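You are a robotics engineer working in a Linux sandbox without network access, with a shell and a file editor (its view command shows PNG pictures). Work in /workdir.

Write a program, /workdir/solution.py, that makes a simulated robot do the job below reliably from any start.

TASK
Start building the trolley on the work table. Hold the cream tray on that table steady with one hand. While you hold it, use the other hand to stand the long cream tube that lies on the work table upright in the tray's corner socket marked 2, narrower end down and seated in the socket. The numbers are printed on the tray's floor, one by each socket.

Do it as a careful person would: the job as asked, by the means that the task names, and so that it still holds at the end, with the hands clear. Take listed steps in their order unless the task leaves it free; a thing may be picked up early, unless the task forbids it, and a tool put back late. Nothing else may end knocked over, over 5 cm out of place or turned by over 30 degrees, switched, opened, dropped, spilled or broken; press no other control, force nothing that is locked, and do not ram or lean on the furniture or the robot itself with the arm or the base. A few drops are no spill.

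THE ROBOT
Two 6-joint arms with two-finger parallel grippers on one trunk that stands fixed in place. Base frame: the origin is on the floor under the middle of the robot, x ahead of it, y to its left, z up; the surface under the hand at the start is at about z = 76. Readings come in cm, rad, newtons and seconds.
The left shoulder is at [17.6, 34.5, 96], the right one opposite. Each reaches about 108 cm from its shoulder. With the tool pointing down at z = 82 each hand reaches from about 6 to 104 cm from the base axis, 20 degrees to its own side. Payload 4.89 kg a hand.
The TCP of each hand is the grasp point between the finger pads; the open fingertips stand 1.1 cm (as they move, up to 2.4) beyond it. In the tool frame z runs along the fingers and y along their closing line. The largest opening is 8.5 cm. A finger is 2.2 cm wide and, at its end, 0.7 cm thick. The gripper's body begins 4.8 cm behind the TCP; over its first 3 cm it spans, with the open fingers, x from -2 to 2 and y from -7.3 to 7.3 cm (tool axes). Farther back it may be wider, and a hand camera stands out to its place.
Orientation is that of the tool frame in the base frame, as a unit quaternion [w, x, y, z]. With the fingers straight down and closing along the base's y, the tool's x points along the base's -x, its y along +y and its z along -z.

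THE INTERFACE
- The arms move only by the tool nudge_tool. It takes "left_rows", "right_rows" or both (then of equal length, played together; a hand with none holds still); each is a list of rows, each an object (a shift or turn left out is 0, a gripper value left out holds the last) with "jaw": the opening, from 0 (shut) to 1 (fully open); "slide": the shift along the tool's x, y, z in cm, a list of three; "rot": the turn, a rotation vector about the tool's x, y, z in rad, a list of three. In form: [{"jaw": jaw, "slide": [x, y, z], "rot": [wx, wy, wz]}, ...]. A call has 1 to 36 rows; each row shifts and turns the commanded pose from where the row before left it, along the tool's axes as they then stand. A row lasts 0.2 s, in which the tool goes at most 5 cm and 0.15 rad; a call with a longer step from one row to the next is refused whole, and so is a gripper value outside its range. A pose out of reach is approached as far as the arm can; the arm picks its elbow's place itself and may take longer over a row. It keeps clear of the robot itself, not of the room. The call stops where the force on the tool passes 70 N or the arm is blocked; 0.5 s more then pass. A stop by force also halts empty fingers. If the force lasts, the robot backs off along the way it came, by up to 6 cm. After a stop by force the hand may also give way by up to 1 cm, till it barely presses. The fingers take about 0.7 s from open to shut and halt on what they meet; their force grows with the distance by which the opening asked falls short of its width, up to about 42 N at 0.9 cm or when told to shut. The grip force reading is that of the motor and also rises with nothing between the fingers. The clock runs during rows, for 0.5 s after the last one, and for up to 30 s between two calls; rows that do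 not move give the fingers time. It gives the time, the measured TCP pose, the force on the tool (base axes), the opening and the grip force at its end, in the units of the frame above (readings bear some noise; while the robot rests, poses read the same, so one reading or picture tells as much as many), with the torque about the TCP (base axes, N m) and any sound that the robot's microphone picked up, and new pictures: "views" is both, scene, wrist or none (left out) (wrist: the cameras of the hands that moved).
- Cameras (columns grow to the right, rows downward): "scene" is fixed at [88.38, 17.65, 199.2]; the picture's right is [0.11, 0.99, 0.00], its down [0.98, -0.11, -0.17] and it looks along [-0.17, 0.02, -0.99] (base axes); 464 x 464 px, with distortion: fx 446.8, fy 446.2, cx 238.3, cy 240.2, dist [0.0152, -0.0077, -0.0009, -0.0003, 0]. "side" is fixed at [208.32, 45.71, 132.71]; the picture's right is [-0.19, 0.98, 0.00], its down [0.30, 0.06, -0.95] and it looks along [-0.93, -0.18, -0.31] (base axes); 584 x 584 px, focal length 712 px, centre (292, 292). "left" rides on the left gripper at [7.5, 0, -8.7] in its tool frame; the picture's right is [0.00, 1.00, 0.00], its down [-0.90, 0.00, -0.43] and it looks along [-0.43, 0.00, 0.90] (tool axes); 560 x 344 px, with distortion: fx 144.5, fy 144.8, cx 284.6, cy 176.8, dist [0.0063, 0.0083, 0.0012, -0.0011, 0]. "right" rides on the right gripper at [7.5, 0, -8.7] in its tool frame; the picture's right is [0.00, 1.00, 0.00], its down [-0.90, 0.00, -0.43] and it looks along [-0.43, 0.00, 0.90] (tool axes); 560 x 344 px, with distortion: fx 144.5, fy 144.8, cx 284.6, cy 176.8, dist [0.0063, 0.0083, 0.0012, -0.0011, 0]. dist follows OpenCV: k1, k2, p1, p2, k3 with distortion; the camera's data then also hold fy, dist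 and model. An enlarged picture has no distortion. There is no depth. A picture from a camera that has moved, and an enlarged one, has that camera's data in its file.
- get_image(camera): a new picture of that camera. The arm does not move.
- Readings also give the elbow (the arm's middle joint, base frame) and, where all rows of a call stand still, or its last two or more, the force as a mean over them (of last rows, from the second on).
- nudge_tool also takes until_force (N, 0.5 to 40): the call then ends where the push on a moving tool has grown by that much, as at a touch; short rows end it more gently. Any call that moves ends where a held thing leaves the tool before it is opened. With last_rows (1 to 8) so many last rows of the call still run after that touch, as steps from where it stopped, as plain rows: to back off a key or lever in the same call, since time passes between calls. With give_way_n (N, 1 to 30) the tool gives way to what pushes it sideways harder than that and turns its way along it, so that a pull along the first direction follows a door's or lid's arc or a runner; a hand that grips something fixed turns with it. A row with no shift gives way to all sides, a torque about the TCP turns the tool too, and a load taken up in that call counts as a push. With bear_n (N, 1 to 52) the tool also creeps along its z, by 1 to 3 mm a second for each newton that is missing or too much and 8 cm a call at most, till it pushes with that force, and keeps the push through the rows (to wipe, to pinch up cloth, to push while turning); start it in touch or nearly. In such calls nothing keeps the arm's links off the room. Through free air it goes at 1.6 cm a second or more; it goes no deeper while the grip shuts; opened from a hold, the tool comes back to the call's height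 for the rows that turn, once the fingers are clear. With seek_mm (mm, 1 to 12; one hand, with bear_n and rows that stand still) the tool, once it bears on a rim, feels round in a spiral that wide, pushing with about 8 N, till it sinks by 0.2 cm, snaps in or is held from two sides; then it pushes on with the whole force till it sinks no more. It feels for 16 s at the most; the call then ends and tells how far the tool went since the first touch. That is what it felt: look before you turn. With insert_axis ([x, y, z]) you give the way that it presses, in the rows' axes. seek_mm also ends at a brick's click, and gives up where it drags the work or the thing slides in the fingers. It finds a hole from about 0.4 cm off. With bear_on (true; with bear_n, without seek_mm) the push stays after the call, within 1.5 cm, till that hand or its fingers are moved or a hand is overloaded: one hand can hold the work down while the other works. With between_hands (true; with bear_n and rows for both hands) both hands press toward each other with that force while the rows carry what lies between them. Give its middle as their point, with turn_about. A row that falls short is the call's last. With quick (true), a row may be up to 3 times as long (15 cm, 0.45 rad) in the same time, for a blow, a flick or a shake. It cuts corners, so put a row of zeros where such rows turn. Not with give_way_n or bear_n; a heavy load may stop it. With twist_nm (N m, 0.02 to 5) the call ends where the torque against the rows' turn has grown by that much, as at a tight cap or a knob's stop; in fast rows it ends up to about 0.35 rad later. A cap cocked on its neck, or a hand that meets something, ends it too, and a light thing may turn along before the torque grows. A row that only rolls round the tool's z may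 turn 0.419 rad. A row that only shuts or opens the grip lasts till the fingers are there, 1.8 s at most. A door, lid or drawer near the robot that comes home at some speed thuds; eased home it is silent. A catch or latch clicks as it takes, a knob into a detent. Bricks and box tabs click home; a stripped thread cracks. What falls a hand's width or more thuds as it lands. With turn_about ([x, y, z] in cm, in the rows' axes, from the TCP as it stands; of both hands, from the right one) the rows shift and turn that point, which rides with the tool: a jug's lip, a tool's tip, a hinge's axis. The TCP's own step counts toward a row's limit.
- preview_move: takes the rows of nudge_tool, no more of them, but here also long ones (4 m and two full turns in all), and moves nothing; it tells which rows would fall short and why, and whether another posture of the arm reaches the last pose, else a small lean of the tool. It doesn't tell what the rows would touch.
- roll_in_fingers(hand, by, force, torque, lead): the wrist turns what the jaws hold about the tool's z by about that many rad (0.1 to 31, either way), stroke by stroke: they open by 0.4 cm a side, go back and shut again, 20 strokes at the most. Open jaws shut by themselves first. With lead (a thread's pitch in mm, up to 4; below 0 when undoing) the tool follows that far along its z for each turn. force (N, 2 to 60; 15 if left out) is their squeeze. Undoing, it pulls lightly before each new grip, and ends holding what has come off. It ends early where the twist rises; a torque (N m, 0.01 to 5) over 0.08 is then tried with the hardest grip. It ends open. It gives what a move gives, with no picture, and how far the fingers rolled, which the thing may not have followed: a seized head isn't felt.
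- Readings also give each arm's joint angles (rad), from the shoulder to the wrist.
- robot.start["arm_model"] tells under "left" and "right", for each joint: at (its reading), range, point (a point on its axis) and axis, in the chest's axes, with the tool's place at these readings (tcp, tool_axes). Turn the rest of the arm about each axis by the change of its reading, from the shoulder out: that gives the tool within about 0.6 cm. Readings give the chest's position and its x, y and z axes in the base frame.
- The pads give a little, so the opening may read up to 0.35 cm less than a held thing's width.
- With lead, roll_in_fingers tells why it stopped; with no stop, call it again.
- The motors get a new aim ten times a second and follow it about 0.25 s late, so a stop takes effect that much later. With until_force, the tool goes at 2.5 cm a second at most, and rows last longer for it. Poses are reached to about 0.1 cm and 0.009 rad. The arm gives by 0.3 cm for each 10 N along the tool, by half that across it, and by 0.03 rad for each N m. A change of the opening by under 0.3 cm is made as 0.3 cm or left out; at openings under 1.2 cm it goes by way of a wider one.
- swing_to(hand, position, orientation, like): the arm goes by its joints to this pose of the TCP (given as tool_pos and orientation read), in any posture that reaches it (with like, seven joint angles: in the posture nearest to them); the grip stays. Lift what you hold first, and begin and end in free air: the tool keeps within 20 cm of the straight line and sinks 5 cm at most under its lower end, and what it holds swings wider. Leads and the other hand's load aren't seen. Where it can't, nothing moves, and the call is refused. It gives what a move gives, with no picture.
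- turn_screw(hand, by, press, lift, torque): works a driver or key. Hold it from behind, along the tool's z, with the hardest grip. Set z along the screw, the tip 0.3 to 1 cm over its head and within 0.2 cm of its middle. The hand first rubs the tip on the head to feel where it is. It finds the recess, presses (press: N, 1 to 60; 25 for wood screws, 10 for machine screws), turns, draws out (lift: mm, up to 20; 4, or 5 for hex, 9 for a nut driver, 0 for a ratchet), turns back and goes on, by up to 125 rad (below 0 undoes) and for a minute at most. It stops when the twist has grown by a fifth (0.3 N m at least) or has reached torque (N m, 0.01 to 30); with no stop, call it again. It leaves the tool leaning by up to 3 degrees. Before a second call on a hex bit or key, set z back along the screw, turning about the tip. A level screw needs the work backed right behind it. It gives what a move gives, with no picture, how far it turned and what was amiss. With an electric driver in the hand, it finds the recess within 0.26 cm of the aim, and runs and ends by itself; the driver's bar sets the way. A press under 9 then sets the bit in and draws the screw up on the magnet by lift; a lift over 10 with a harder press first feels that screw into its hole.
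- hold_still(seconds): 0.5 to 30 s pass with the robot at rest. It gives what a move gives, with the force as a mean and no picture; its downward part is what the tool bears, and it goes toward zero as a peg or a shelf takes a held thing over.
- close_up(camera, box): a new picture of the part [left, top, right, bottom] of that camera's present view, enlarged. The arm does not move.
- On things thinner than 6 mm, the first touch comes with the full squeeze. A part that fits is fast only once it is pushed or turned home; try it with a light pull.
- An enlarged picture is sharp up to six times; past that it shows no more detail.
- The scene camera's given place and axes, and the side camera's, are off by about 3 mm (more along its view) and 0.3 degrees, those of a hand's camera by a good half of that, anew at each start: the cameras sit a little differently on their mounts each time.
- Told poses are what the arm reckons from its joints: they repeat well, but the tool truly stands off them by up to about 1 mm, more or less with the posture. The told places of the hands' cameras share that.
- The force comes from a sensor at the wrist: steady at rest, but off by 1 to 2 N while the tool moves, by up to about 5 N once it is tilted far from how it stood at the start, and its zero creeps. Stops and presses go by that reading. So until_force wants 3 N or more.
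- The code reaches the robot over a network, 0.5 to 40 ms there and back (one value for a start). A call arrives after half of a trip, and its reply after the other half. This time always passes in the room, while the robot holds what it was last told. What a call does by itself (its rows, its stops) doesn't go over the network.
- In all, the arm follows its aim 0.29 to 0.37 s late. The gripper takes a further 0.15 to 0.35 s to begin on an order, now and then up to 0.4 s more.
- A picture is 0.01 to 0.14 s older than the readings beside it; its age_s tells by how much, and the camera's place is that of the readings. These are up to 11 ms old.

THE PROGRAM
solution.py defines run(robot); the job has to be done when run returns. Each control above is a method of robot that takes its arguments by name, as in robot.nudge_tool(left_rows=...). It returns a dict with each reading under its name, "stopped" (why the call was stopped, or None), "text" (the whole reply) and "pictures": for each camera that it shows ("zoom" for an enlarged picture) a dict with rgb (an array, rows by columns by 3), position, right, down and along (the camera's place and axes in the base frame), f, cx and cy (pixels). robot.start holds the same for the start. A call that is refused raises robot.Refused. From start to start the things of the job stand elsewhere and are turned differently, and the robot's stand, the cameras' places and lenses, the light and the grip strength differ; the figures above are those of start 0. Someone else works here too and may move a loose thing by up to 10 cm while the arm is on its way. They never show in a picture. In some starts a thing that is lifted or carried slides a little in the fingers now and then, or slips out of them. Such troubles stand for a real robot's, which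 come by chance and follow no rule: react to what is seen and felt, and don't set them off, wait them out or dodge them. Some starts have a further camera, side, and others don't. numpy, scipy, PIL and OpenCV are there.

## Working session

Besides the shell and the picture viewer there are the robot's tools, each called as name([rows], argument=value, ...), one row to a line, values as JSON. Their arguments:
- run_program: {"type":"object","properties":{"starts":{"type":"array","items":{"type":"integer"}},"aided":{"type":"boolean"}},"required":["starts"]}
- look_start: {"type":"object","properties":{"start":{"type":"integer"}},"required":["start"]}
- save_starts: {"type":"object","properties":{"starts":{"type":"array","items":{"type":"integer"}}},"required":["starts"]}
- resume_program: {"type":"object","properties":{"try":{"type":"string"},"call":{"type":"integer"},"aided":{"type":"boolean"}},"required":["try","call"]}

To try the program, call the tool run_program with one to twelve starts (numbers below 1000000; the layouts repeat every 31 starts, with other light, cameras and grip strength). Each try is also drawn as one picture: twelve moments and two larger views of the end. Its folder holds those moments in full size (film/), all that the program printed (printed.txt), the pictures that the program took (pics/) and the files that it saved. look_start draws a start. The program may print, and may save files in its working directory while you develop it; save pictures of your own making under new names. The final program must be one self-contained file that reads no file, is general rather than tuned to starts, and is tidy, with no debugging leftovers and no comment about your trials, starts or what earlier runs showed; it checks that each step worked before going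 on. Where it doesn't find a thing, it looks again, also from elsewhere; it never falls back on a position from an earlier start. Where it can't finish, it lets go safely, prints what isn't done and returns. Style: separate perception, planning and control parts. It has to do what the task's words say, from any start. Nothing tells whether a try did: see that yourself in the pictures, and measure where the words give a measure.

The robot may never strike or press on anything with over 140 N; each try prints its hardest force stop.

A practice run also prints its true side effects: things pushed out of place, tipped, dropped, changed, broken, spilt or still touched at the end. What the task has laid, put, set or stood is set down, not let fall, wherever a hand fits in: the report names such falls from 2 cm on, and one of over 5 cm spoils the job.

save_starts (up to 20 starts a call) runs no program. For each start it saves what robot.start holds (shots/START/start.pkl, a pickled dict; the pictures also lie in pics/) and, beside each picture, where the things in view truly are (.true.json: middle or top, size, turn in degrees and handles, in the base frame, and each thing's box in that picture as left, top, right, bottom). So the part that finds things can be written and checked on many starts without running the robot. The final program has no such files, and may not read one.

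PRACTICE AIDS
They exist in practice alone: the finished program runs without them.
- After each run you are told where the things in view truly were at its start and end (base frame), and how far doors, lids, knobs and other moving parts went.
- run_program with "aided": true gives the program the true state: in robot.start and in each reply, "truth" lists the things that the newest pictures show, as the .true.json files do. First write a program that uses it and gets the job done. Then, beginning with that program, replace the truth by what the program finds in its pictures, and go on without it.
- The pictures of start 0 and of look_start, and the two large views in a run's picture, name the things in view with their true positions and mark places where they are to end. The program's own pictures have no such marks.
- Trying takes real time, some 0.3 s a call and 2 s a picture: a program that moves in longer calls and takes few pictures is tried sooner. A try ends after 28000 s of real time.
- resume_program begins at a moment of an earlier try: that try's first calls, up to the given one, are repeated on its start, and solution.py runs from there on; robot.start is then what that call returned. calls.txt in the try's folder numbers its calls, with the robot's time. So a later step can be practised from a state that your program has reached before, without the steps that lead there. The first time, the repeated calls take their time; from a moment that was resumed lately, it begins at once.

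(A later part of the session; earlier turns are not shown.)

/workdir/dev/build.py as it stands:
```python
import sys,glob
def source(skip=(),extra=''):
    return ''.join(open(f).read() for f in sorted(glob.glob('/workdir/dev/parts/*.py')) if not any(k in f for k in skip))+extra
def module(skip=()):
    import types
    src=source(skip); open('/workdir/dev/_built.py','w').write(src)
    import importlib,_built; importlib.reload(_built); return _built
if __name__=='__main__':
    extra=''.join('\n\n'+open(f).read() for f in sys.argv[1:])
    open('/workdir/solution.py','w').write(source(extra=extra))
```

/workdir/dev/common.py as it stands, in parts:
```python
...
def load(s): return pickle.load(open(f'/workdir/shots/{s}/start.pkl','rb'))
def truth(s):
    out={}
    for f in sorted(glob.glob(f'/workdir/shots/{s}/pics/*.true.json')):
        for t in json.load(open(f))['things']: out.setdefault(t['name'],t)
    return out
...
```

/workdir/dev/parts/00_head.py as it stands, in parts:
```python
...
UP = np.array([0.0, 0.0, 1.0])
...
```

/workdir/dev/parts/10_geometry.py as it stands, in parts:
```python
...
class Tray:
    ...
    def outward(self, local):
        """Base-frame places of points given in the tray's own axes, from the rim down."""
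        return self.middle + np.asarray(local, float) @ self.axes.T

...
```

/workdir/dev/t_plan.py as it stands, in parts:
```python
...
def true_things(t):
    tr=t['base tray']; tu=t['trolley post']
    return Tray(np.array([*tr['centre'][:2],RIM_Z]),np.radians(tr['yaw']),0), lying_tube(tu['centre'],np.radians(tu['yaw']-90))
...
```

View /workdir/out/a.png

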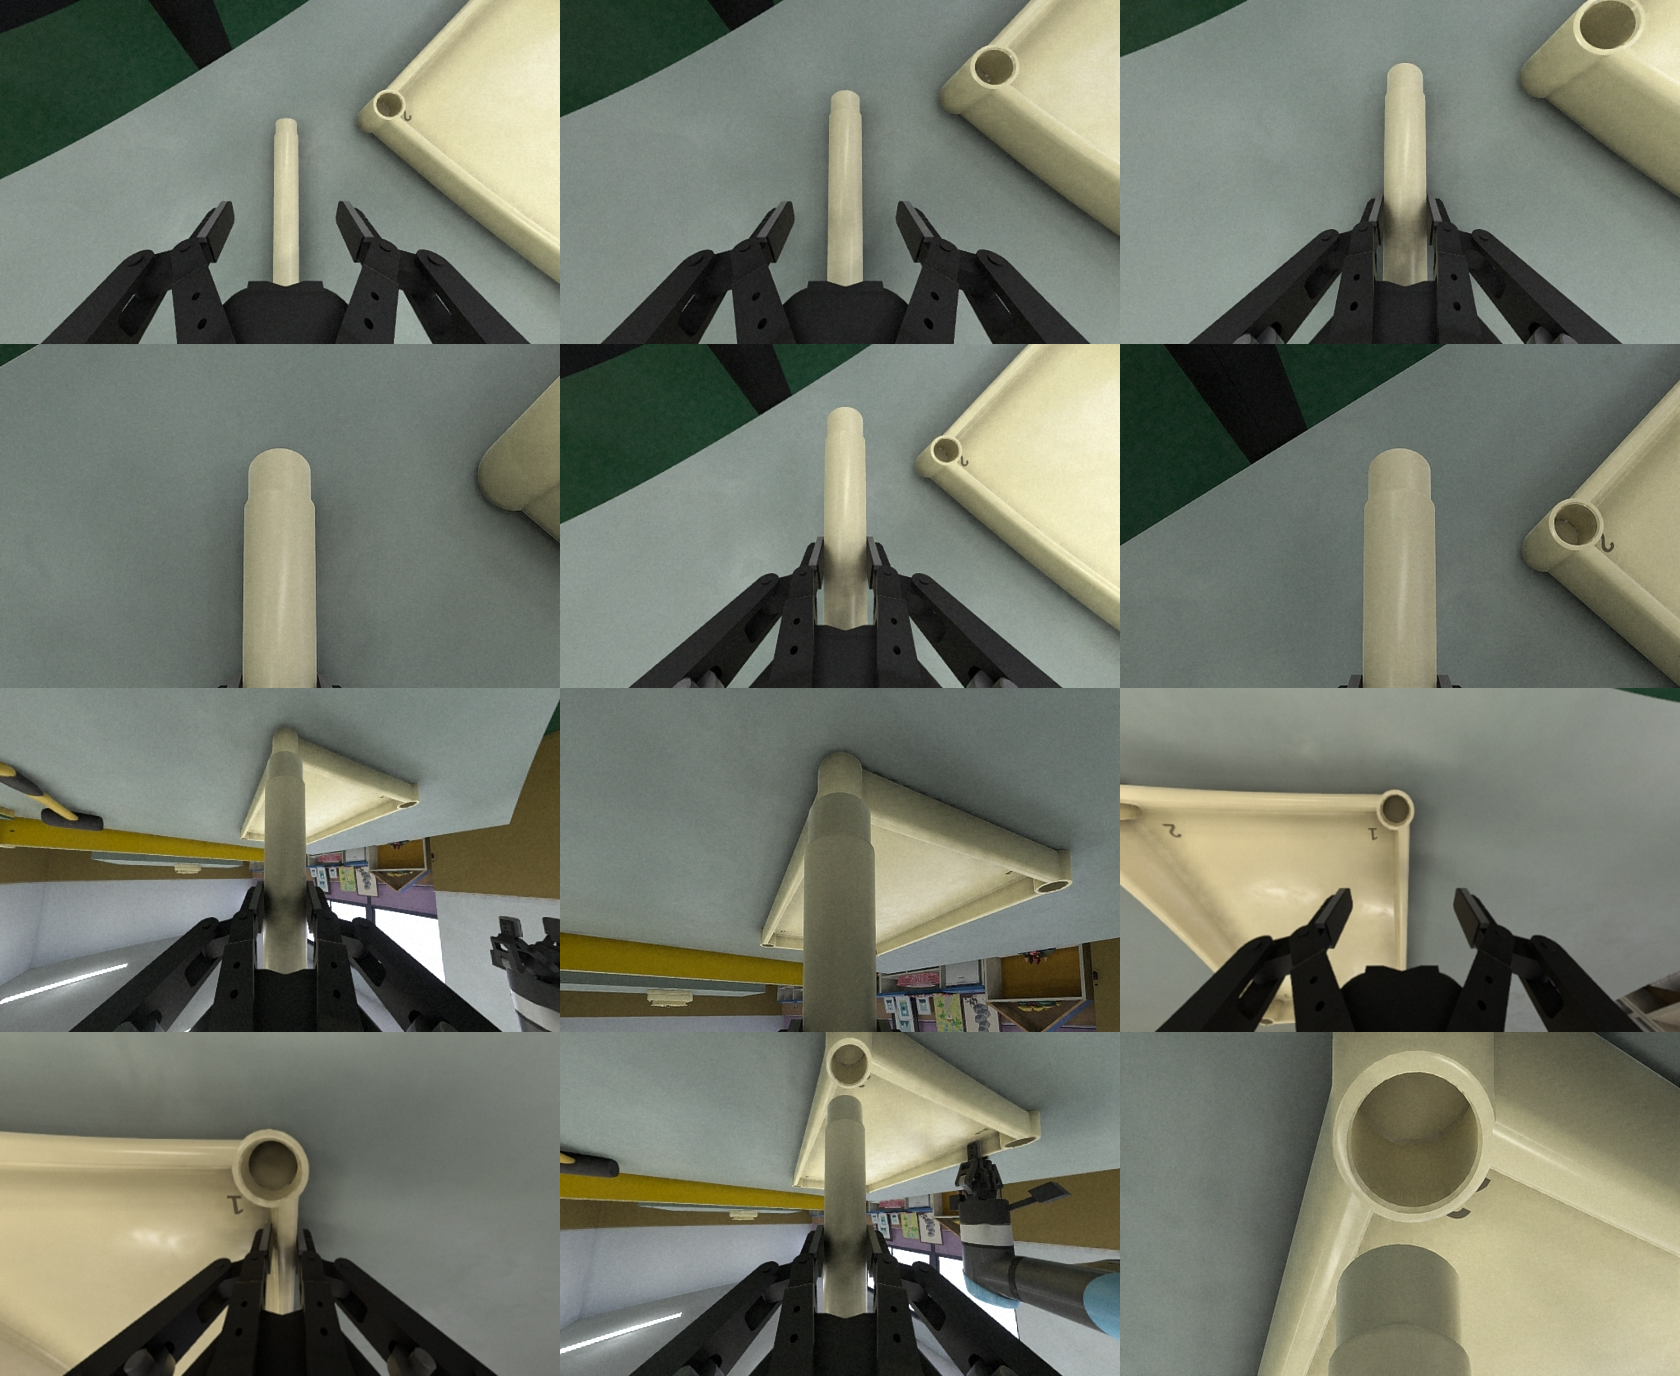

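View /workdir/out/b.png

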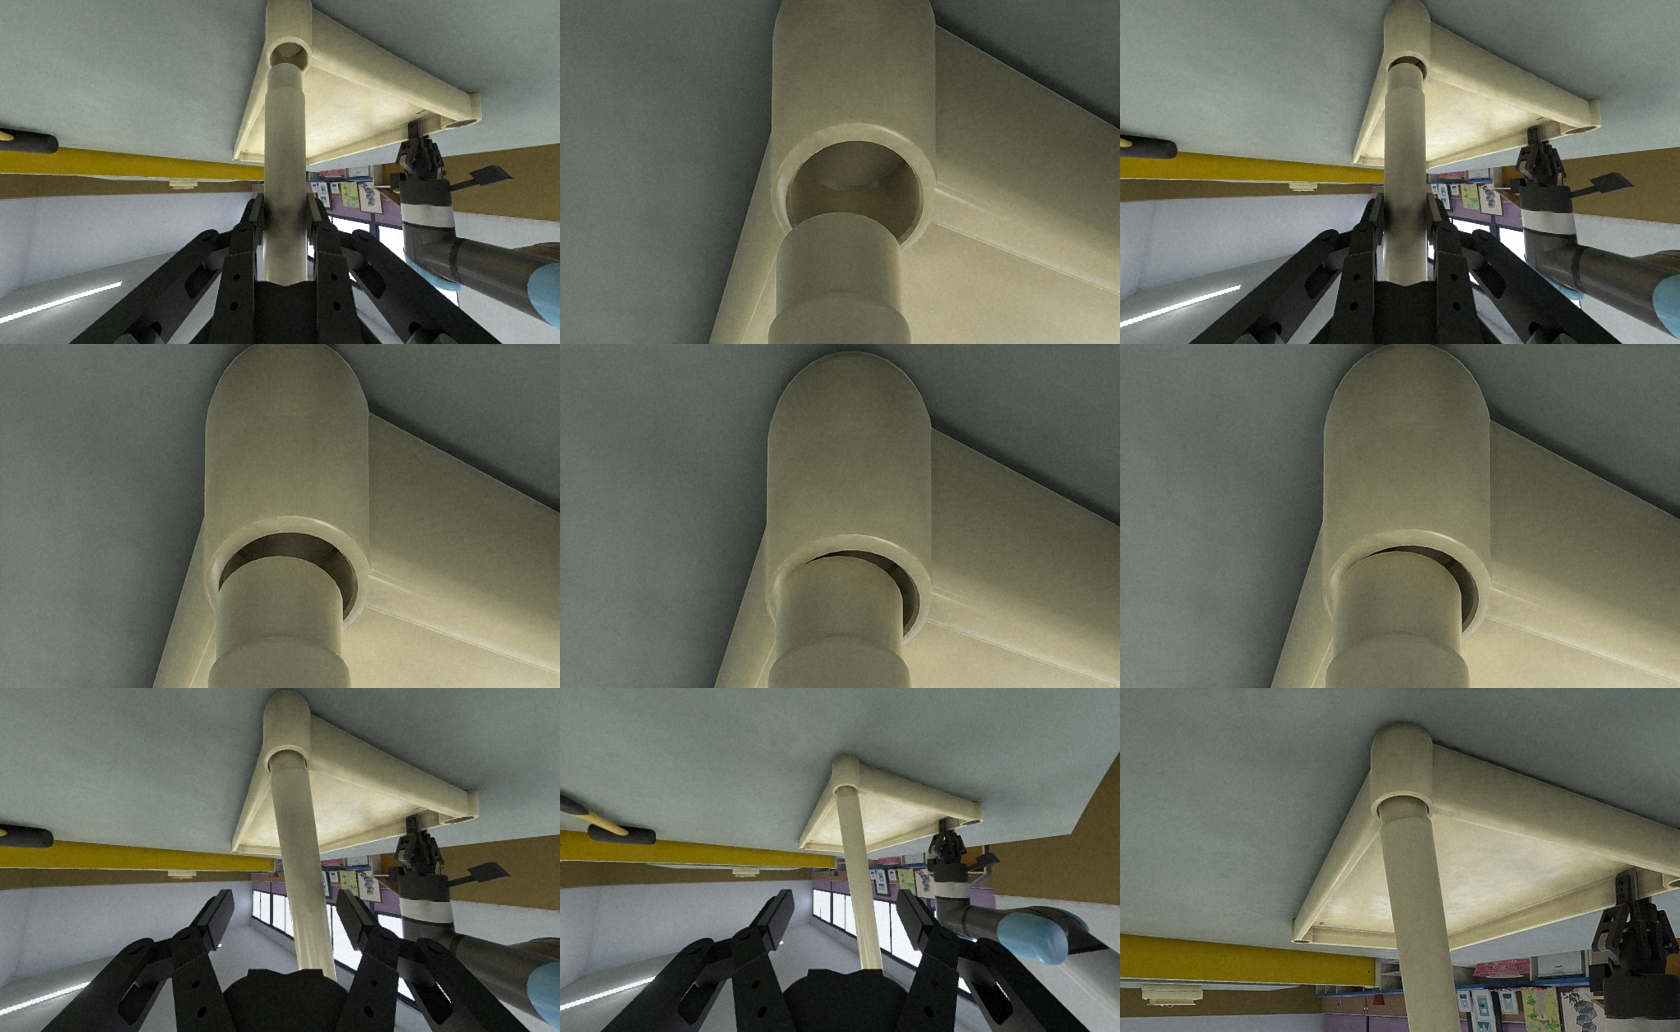

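```bash
cd /workdir/dev; cat > col.py <<'E'
from t_plan import *
def proj(c,p):
    d=p-c['position']; z=d@c['along']; return np.c_[c['cx']+c['f']*(d@c['right'])/z, c['cy']+c['f']*(d@c['down'])/z]
for s in range(0,40,2):
    d=load(s); c=d['pictures']['scene']; tray,tube=true_things(truth(s))
    lg=np.log(cv2.blur(c['rgb'].astype(np.float32),(2,2))+8); L=lg.mean(2); Y=(lg[...,0]+lg[...,1])/2-lg[...,2]; G=lg[...,1]-lg[...,0]
    def at(p):
        u=proj(c,p).round().astype(int); ok=(u>=0).all(1)&(u[:,0]<L.shape[1])&(u[:,1]<L.shape[0]); u=u[ok]
        return np.stack([a[u[:,1],u[:,0]] for a in (L,Y,G)],1)
    tb=at(np.array([tube.at(k) for k in np.linspace(3,31,40)]))
    side=np.cross(tube.heading,UP)
    ta=at(np.array([tube.at(k)+side*j for k in np.linspace(3,31,40) for j in (-8,-6,6,8)]))
    tr=at(tray.outward([[x,y,-4] for x in np.linspace(-13,13,14) for y in np.linspace(-21,21,20)]))
    m=np.median(ta,0); f=lambda a:' '.join(f'{v:5.2f}' for v in a)
    print(s,c['rgb'].shape[:2],int(c['f']),c['position'].round(),'table',f(m),'sd',f(ta.std(0)),'| tube',f(np.median(tb,0)-m),'| tray',f(np.median(tr,0)-m),'Y5',f([np.percentile(tr[:,1],5)-m[1]]))
E
python col.py; ls ../runs/003_start0/pics | head -30; cat ../runs/003_start0/pics/*zoom*.json | head -c 900
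```

```text
0 (464, 464) 446 [ 88.  18. 199.] table  4.91 -0.01  0.03 sd  0.03  0.00  0.00 | tube  0.37  0.19 -0.11 | tray  0.36  0.23 -0.11 Y5  0.22
2 (464, 464) 361 [ 88.  21. 193.] table  5.13  0.11 -0.01 sd  0.04  0.00  0.00 | tube  0.28  0.15 -0.08 | tray  0.29  0.17 -0.07 Y5  0.05
4 (464, 464) 453 [ 96.  14. 197.] table  5.09  0.02  0.05 sd  0.04  0.00  0.01 | tube  0.39  0.18 -0.10 | tray  0.35  0.21 -0.11 Y5  0.08
6 (464, 464) 430 [ 92.  -4. 193.] table  5.13  0.02  0.04 sd  0.04  0.00  0.00 | tube  0.33  0.15 -0.09 | tray  0.32  0.19 -0.09 Y5  0.11
8 (464, 464) 393 [103.  31. 194.] table  5.09 -0.03  0.06 sd  0.04  0.01  0.01 | tube  0.19  0.19 -0.10 | tray  0.35  0.19 -0.09 Y5  0.08
10 (464, 464) 440 [ 67.  31. 188.] table  4.87 -0.03  0.05 sd  0.37  0.01  0.02 | tube  0.27  0.18 -0.09 | tray  0.24  0.21 -0.09 Y5 -0.31
12 (464, 464) 457 [109.  18. 187.] table  4.98 -0.00  0.07 sd  0.03  0.00  0.00 | tube  0.29  0.17 -0.10 | tray  0.29  0.20 -0.10 Y5  0.10
14 (464, 464) 308 [ 40.  18. 187.] table  4.94  0.04  0.02 sd  0.02  0.00  0.01 | tube  0.30  0.17 -0.10 | tray  0.27  0.22 -0.10 Y5  0.21
16 (464, 464) 410 [ 30.  30. 184.] table  5.01 -0.02  0.10 sd  0.03  0.01  0.01 | tube  0.34  0.18 -0.11 | tray  0.12  0.02 -0.08 Y5 -0.33
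18 (464, 464) 370 [109.   4. 186.] table  4.84  0.06  0.01 sd  0.02  0.01  0.01 | tube  0.32  0.16 -0.09 | tray  0.34  0.20 -0.10 Y5  0.15
20 (464, 464) 416 [ 75.  12. 195.] table  4.99  0.08  0.03 sd  0.03  0.01  0.01 | tube  0.37  0.17 -0.10 | tray  0.33  0.20 -0.10 Y5  0.18
22 (464, 464) 399 [110.  28. 192.] table  4.85  0.01  0.07 sd  0.07  0.01  0.01 | tube  0.42  0.18 -0.10 | tray  0.45  0.20 -0.11 Y5  0.14
24 (464, 464) 433 [ 85.  30. 190.] table  4.92  0.03  0.03 sd  0.04  0.01  0.01 | tube  0.34  0.18 -0.10 | tray  0.30  0.21 -0.10 Y5  0.18
26 (464, 464) 364 [ 87.  10. 186.] table  4.99  0.07  0.02 sd  0.03  0.00  0.00 | tube  0.32  0.16 -0.10 | tray  0.33  0.20 -0.10 Y5  0.13
28 (464, 464) 484 [111.  17. 191.] table  4.94  0.08  0.02 sd  0.03  0.01  0.01 | tube  0.33  0.17 -0.09 | tray  0.33  0.19 -0.09 Y5  0.11
30 (464, 464) 358 [107.   0. 191.] table  5.16  0.08  0.01 sd  0.03  0.00  0.00 | tube  0.28  0.13 -0.07 | tray  0.32  0.13 -0.05 Y5 -0.01
32 (464, 464) 380 [ 68.  16. 194.] table  5.12 -0.02  0.07 sd  0.02  0.00  0.00 | tube  0.34  0.17 -0.09 | tray  0.32  0.21 -0.10 Y5  0.20
34 (464, 464) 348 [ 99.   4. 188.] table  5.00  0.01  0.07 sd  0.04  0.00  0.00 | tube  0.35  0.17 -0.09 | tray  0.31  0.20 -0.09 Y5  0.12
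36 (464, 464) 392 [ 90.  -2. 181.] table  5.01  0.07 -0.00 sd  0.05  0.01  0.00 | tube  0.35  0.17 -0.09 | tray  0.35  0.19 -0.09 Y5  0.14
38 (464, 464) 431 [ 80. -12. 187.] table  4.91  0.01  0.06 sd  0.04  0.01  0.01 | tube  0.37  0.18 -0.10 | tray  0.32  0.22 -0.11 Y5  0.20
000_left.json
000_left.png
000_right.json
000_right.png
000_scene.json
000_scene.png
000_side.json
000_side.png
001_zoom.json
001_zoom.png
002_zoom.json
002_zoom.png
003_zoom.json
003_zoom.png
004_zoom.json
004_zoom.png
005_zoom.json
005_zoom.png
006_zoom.json
006_zoom.png
007_zoom.json
007_zoom.png
008_zoom.json
008_zoom.png
009_zoom.json
009_zoom.png
010_zoom.json
010_zoom.png
011_zoom.json
011_zoom.png
{"position": [88.38, 17.65, 199.2], "right": [0.1076, 0.9942, 0.0], "down": [0.98, -0.106, -0.1684], "along": [-0.1674, 0.0181, -0.9857], "f": 4314.7, "cx": 1208.9, "cy": 446.3, "age_s": 0.12}{"position": [88.38, 17.65, 199.2], "right": [0.1076, 0.9942, 0.0], "down": [0.98, -0.106, -0.1684], "along": [-0.1674, 0.0181, -0.9857], "f": 4314.7, "cx": 1709.4, "cy": -423.2, "age_s": 0.117}{"position": [88.38, 17.65, 199.2], "right": [0.1076, 0.9942, 0.0], "down": [0.98, -0.106, -0.1684], "along": [-0.1674, 0.0181, -0.9857], "f": 4322.2, "cx": 427.7, "cy": -1227.7, "age_s": 0.113}{"position": [88.38, 17.65, 199.2], "right": [0.1076, 0.9942, 0.0], "down": [0.98, -0.106, -0.1684], "along": [-0.1674, 0.0181, -0.9857], "f": 4322.2, "cx": -1463.6, "cy": -1225.7, "age_s": 0.11}{"position": [88.38, 17.65, 199.2], "right": [0.1076, 0.9942, 0.0], "down": [0.98, -0.106, -0.1684], "along": [-0.1674, 0.018
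```

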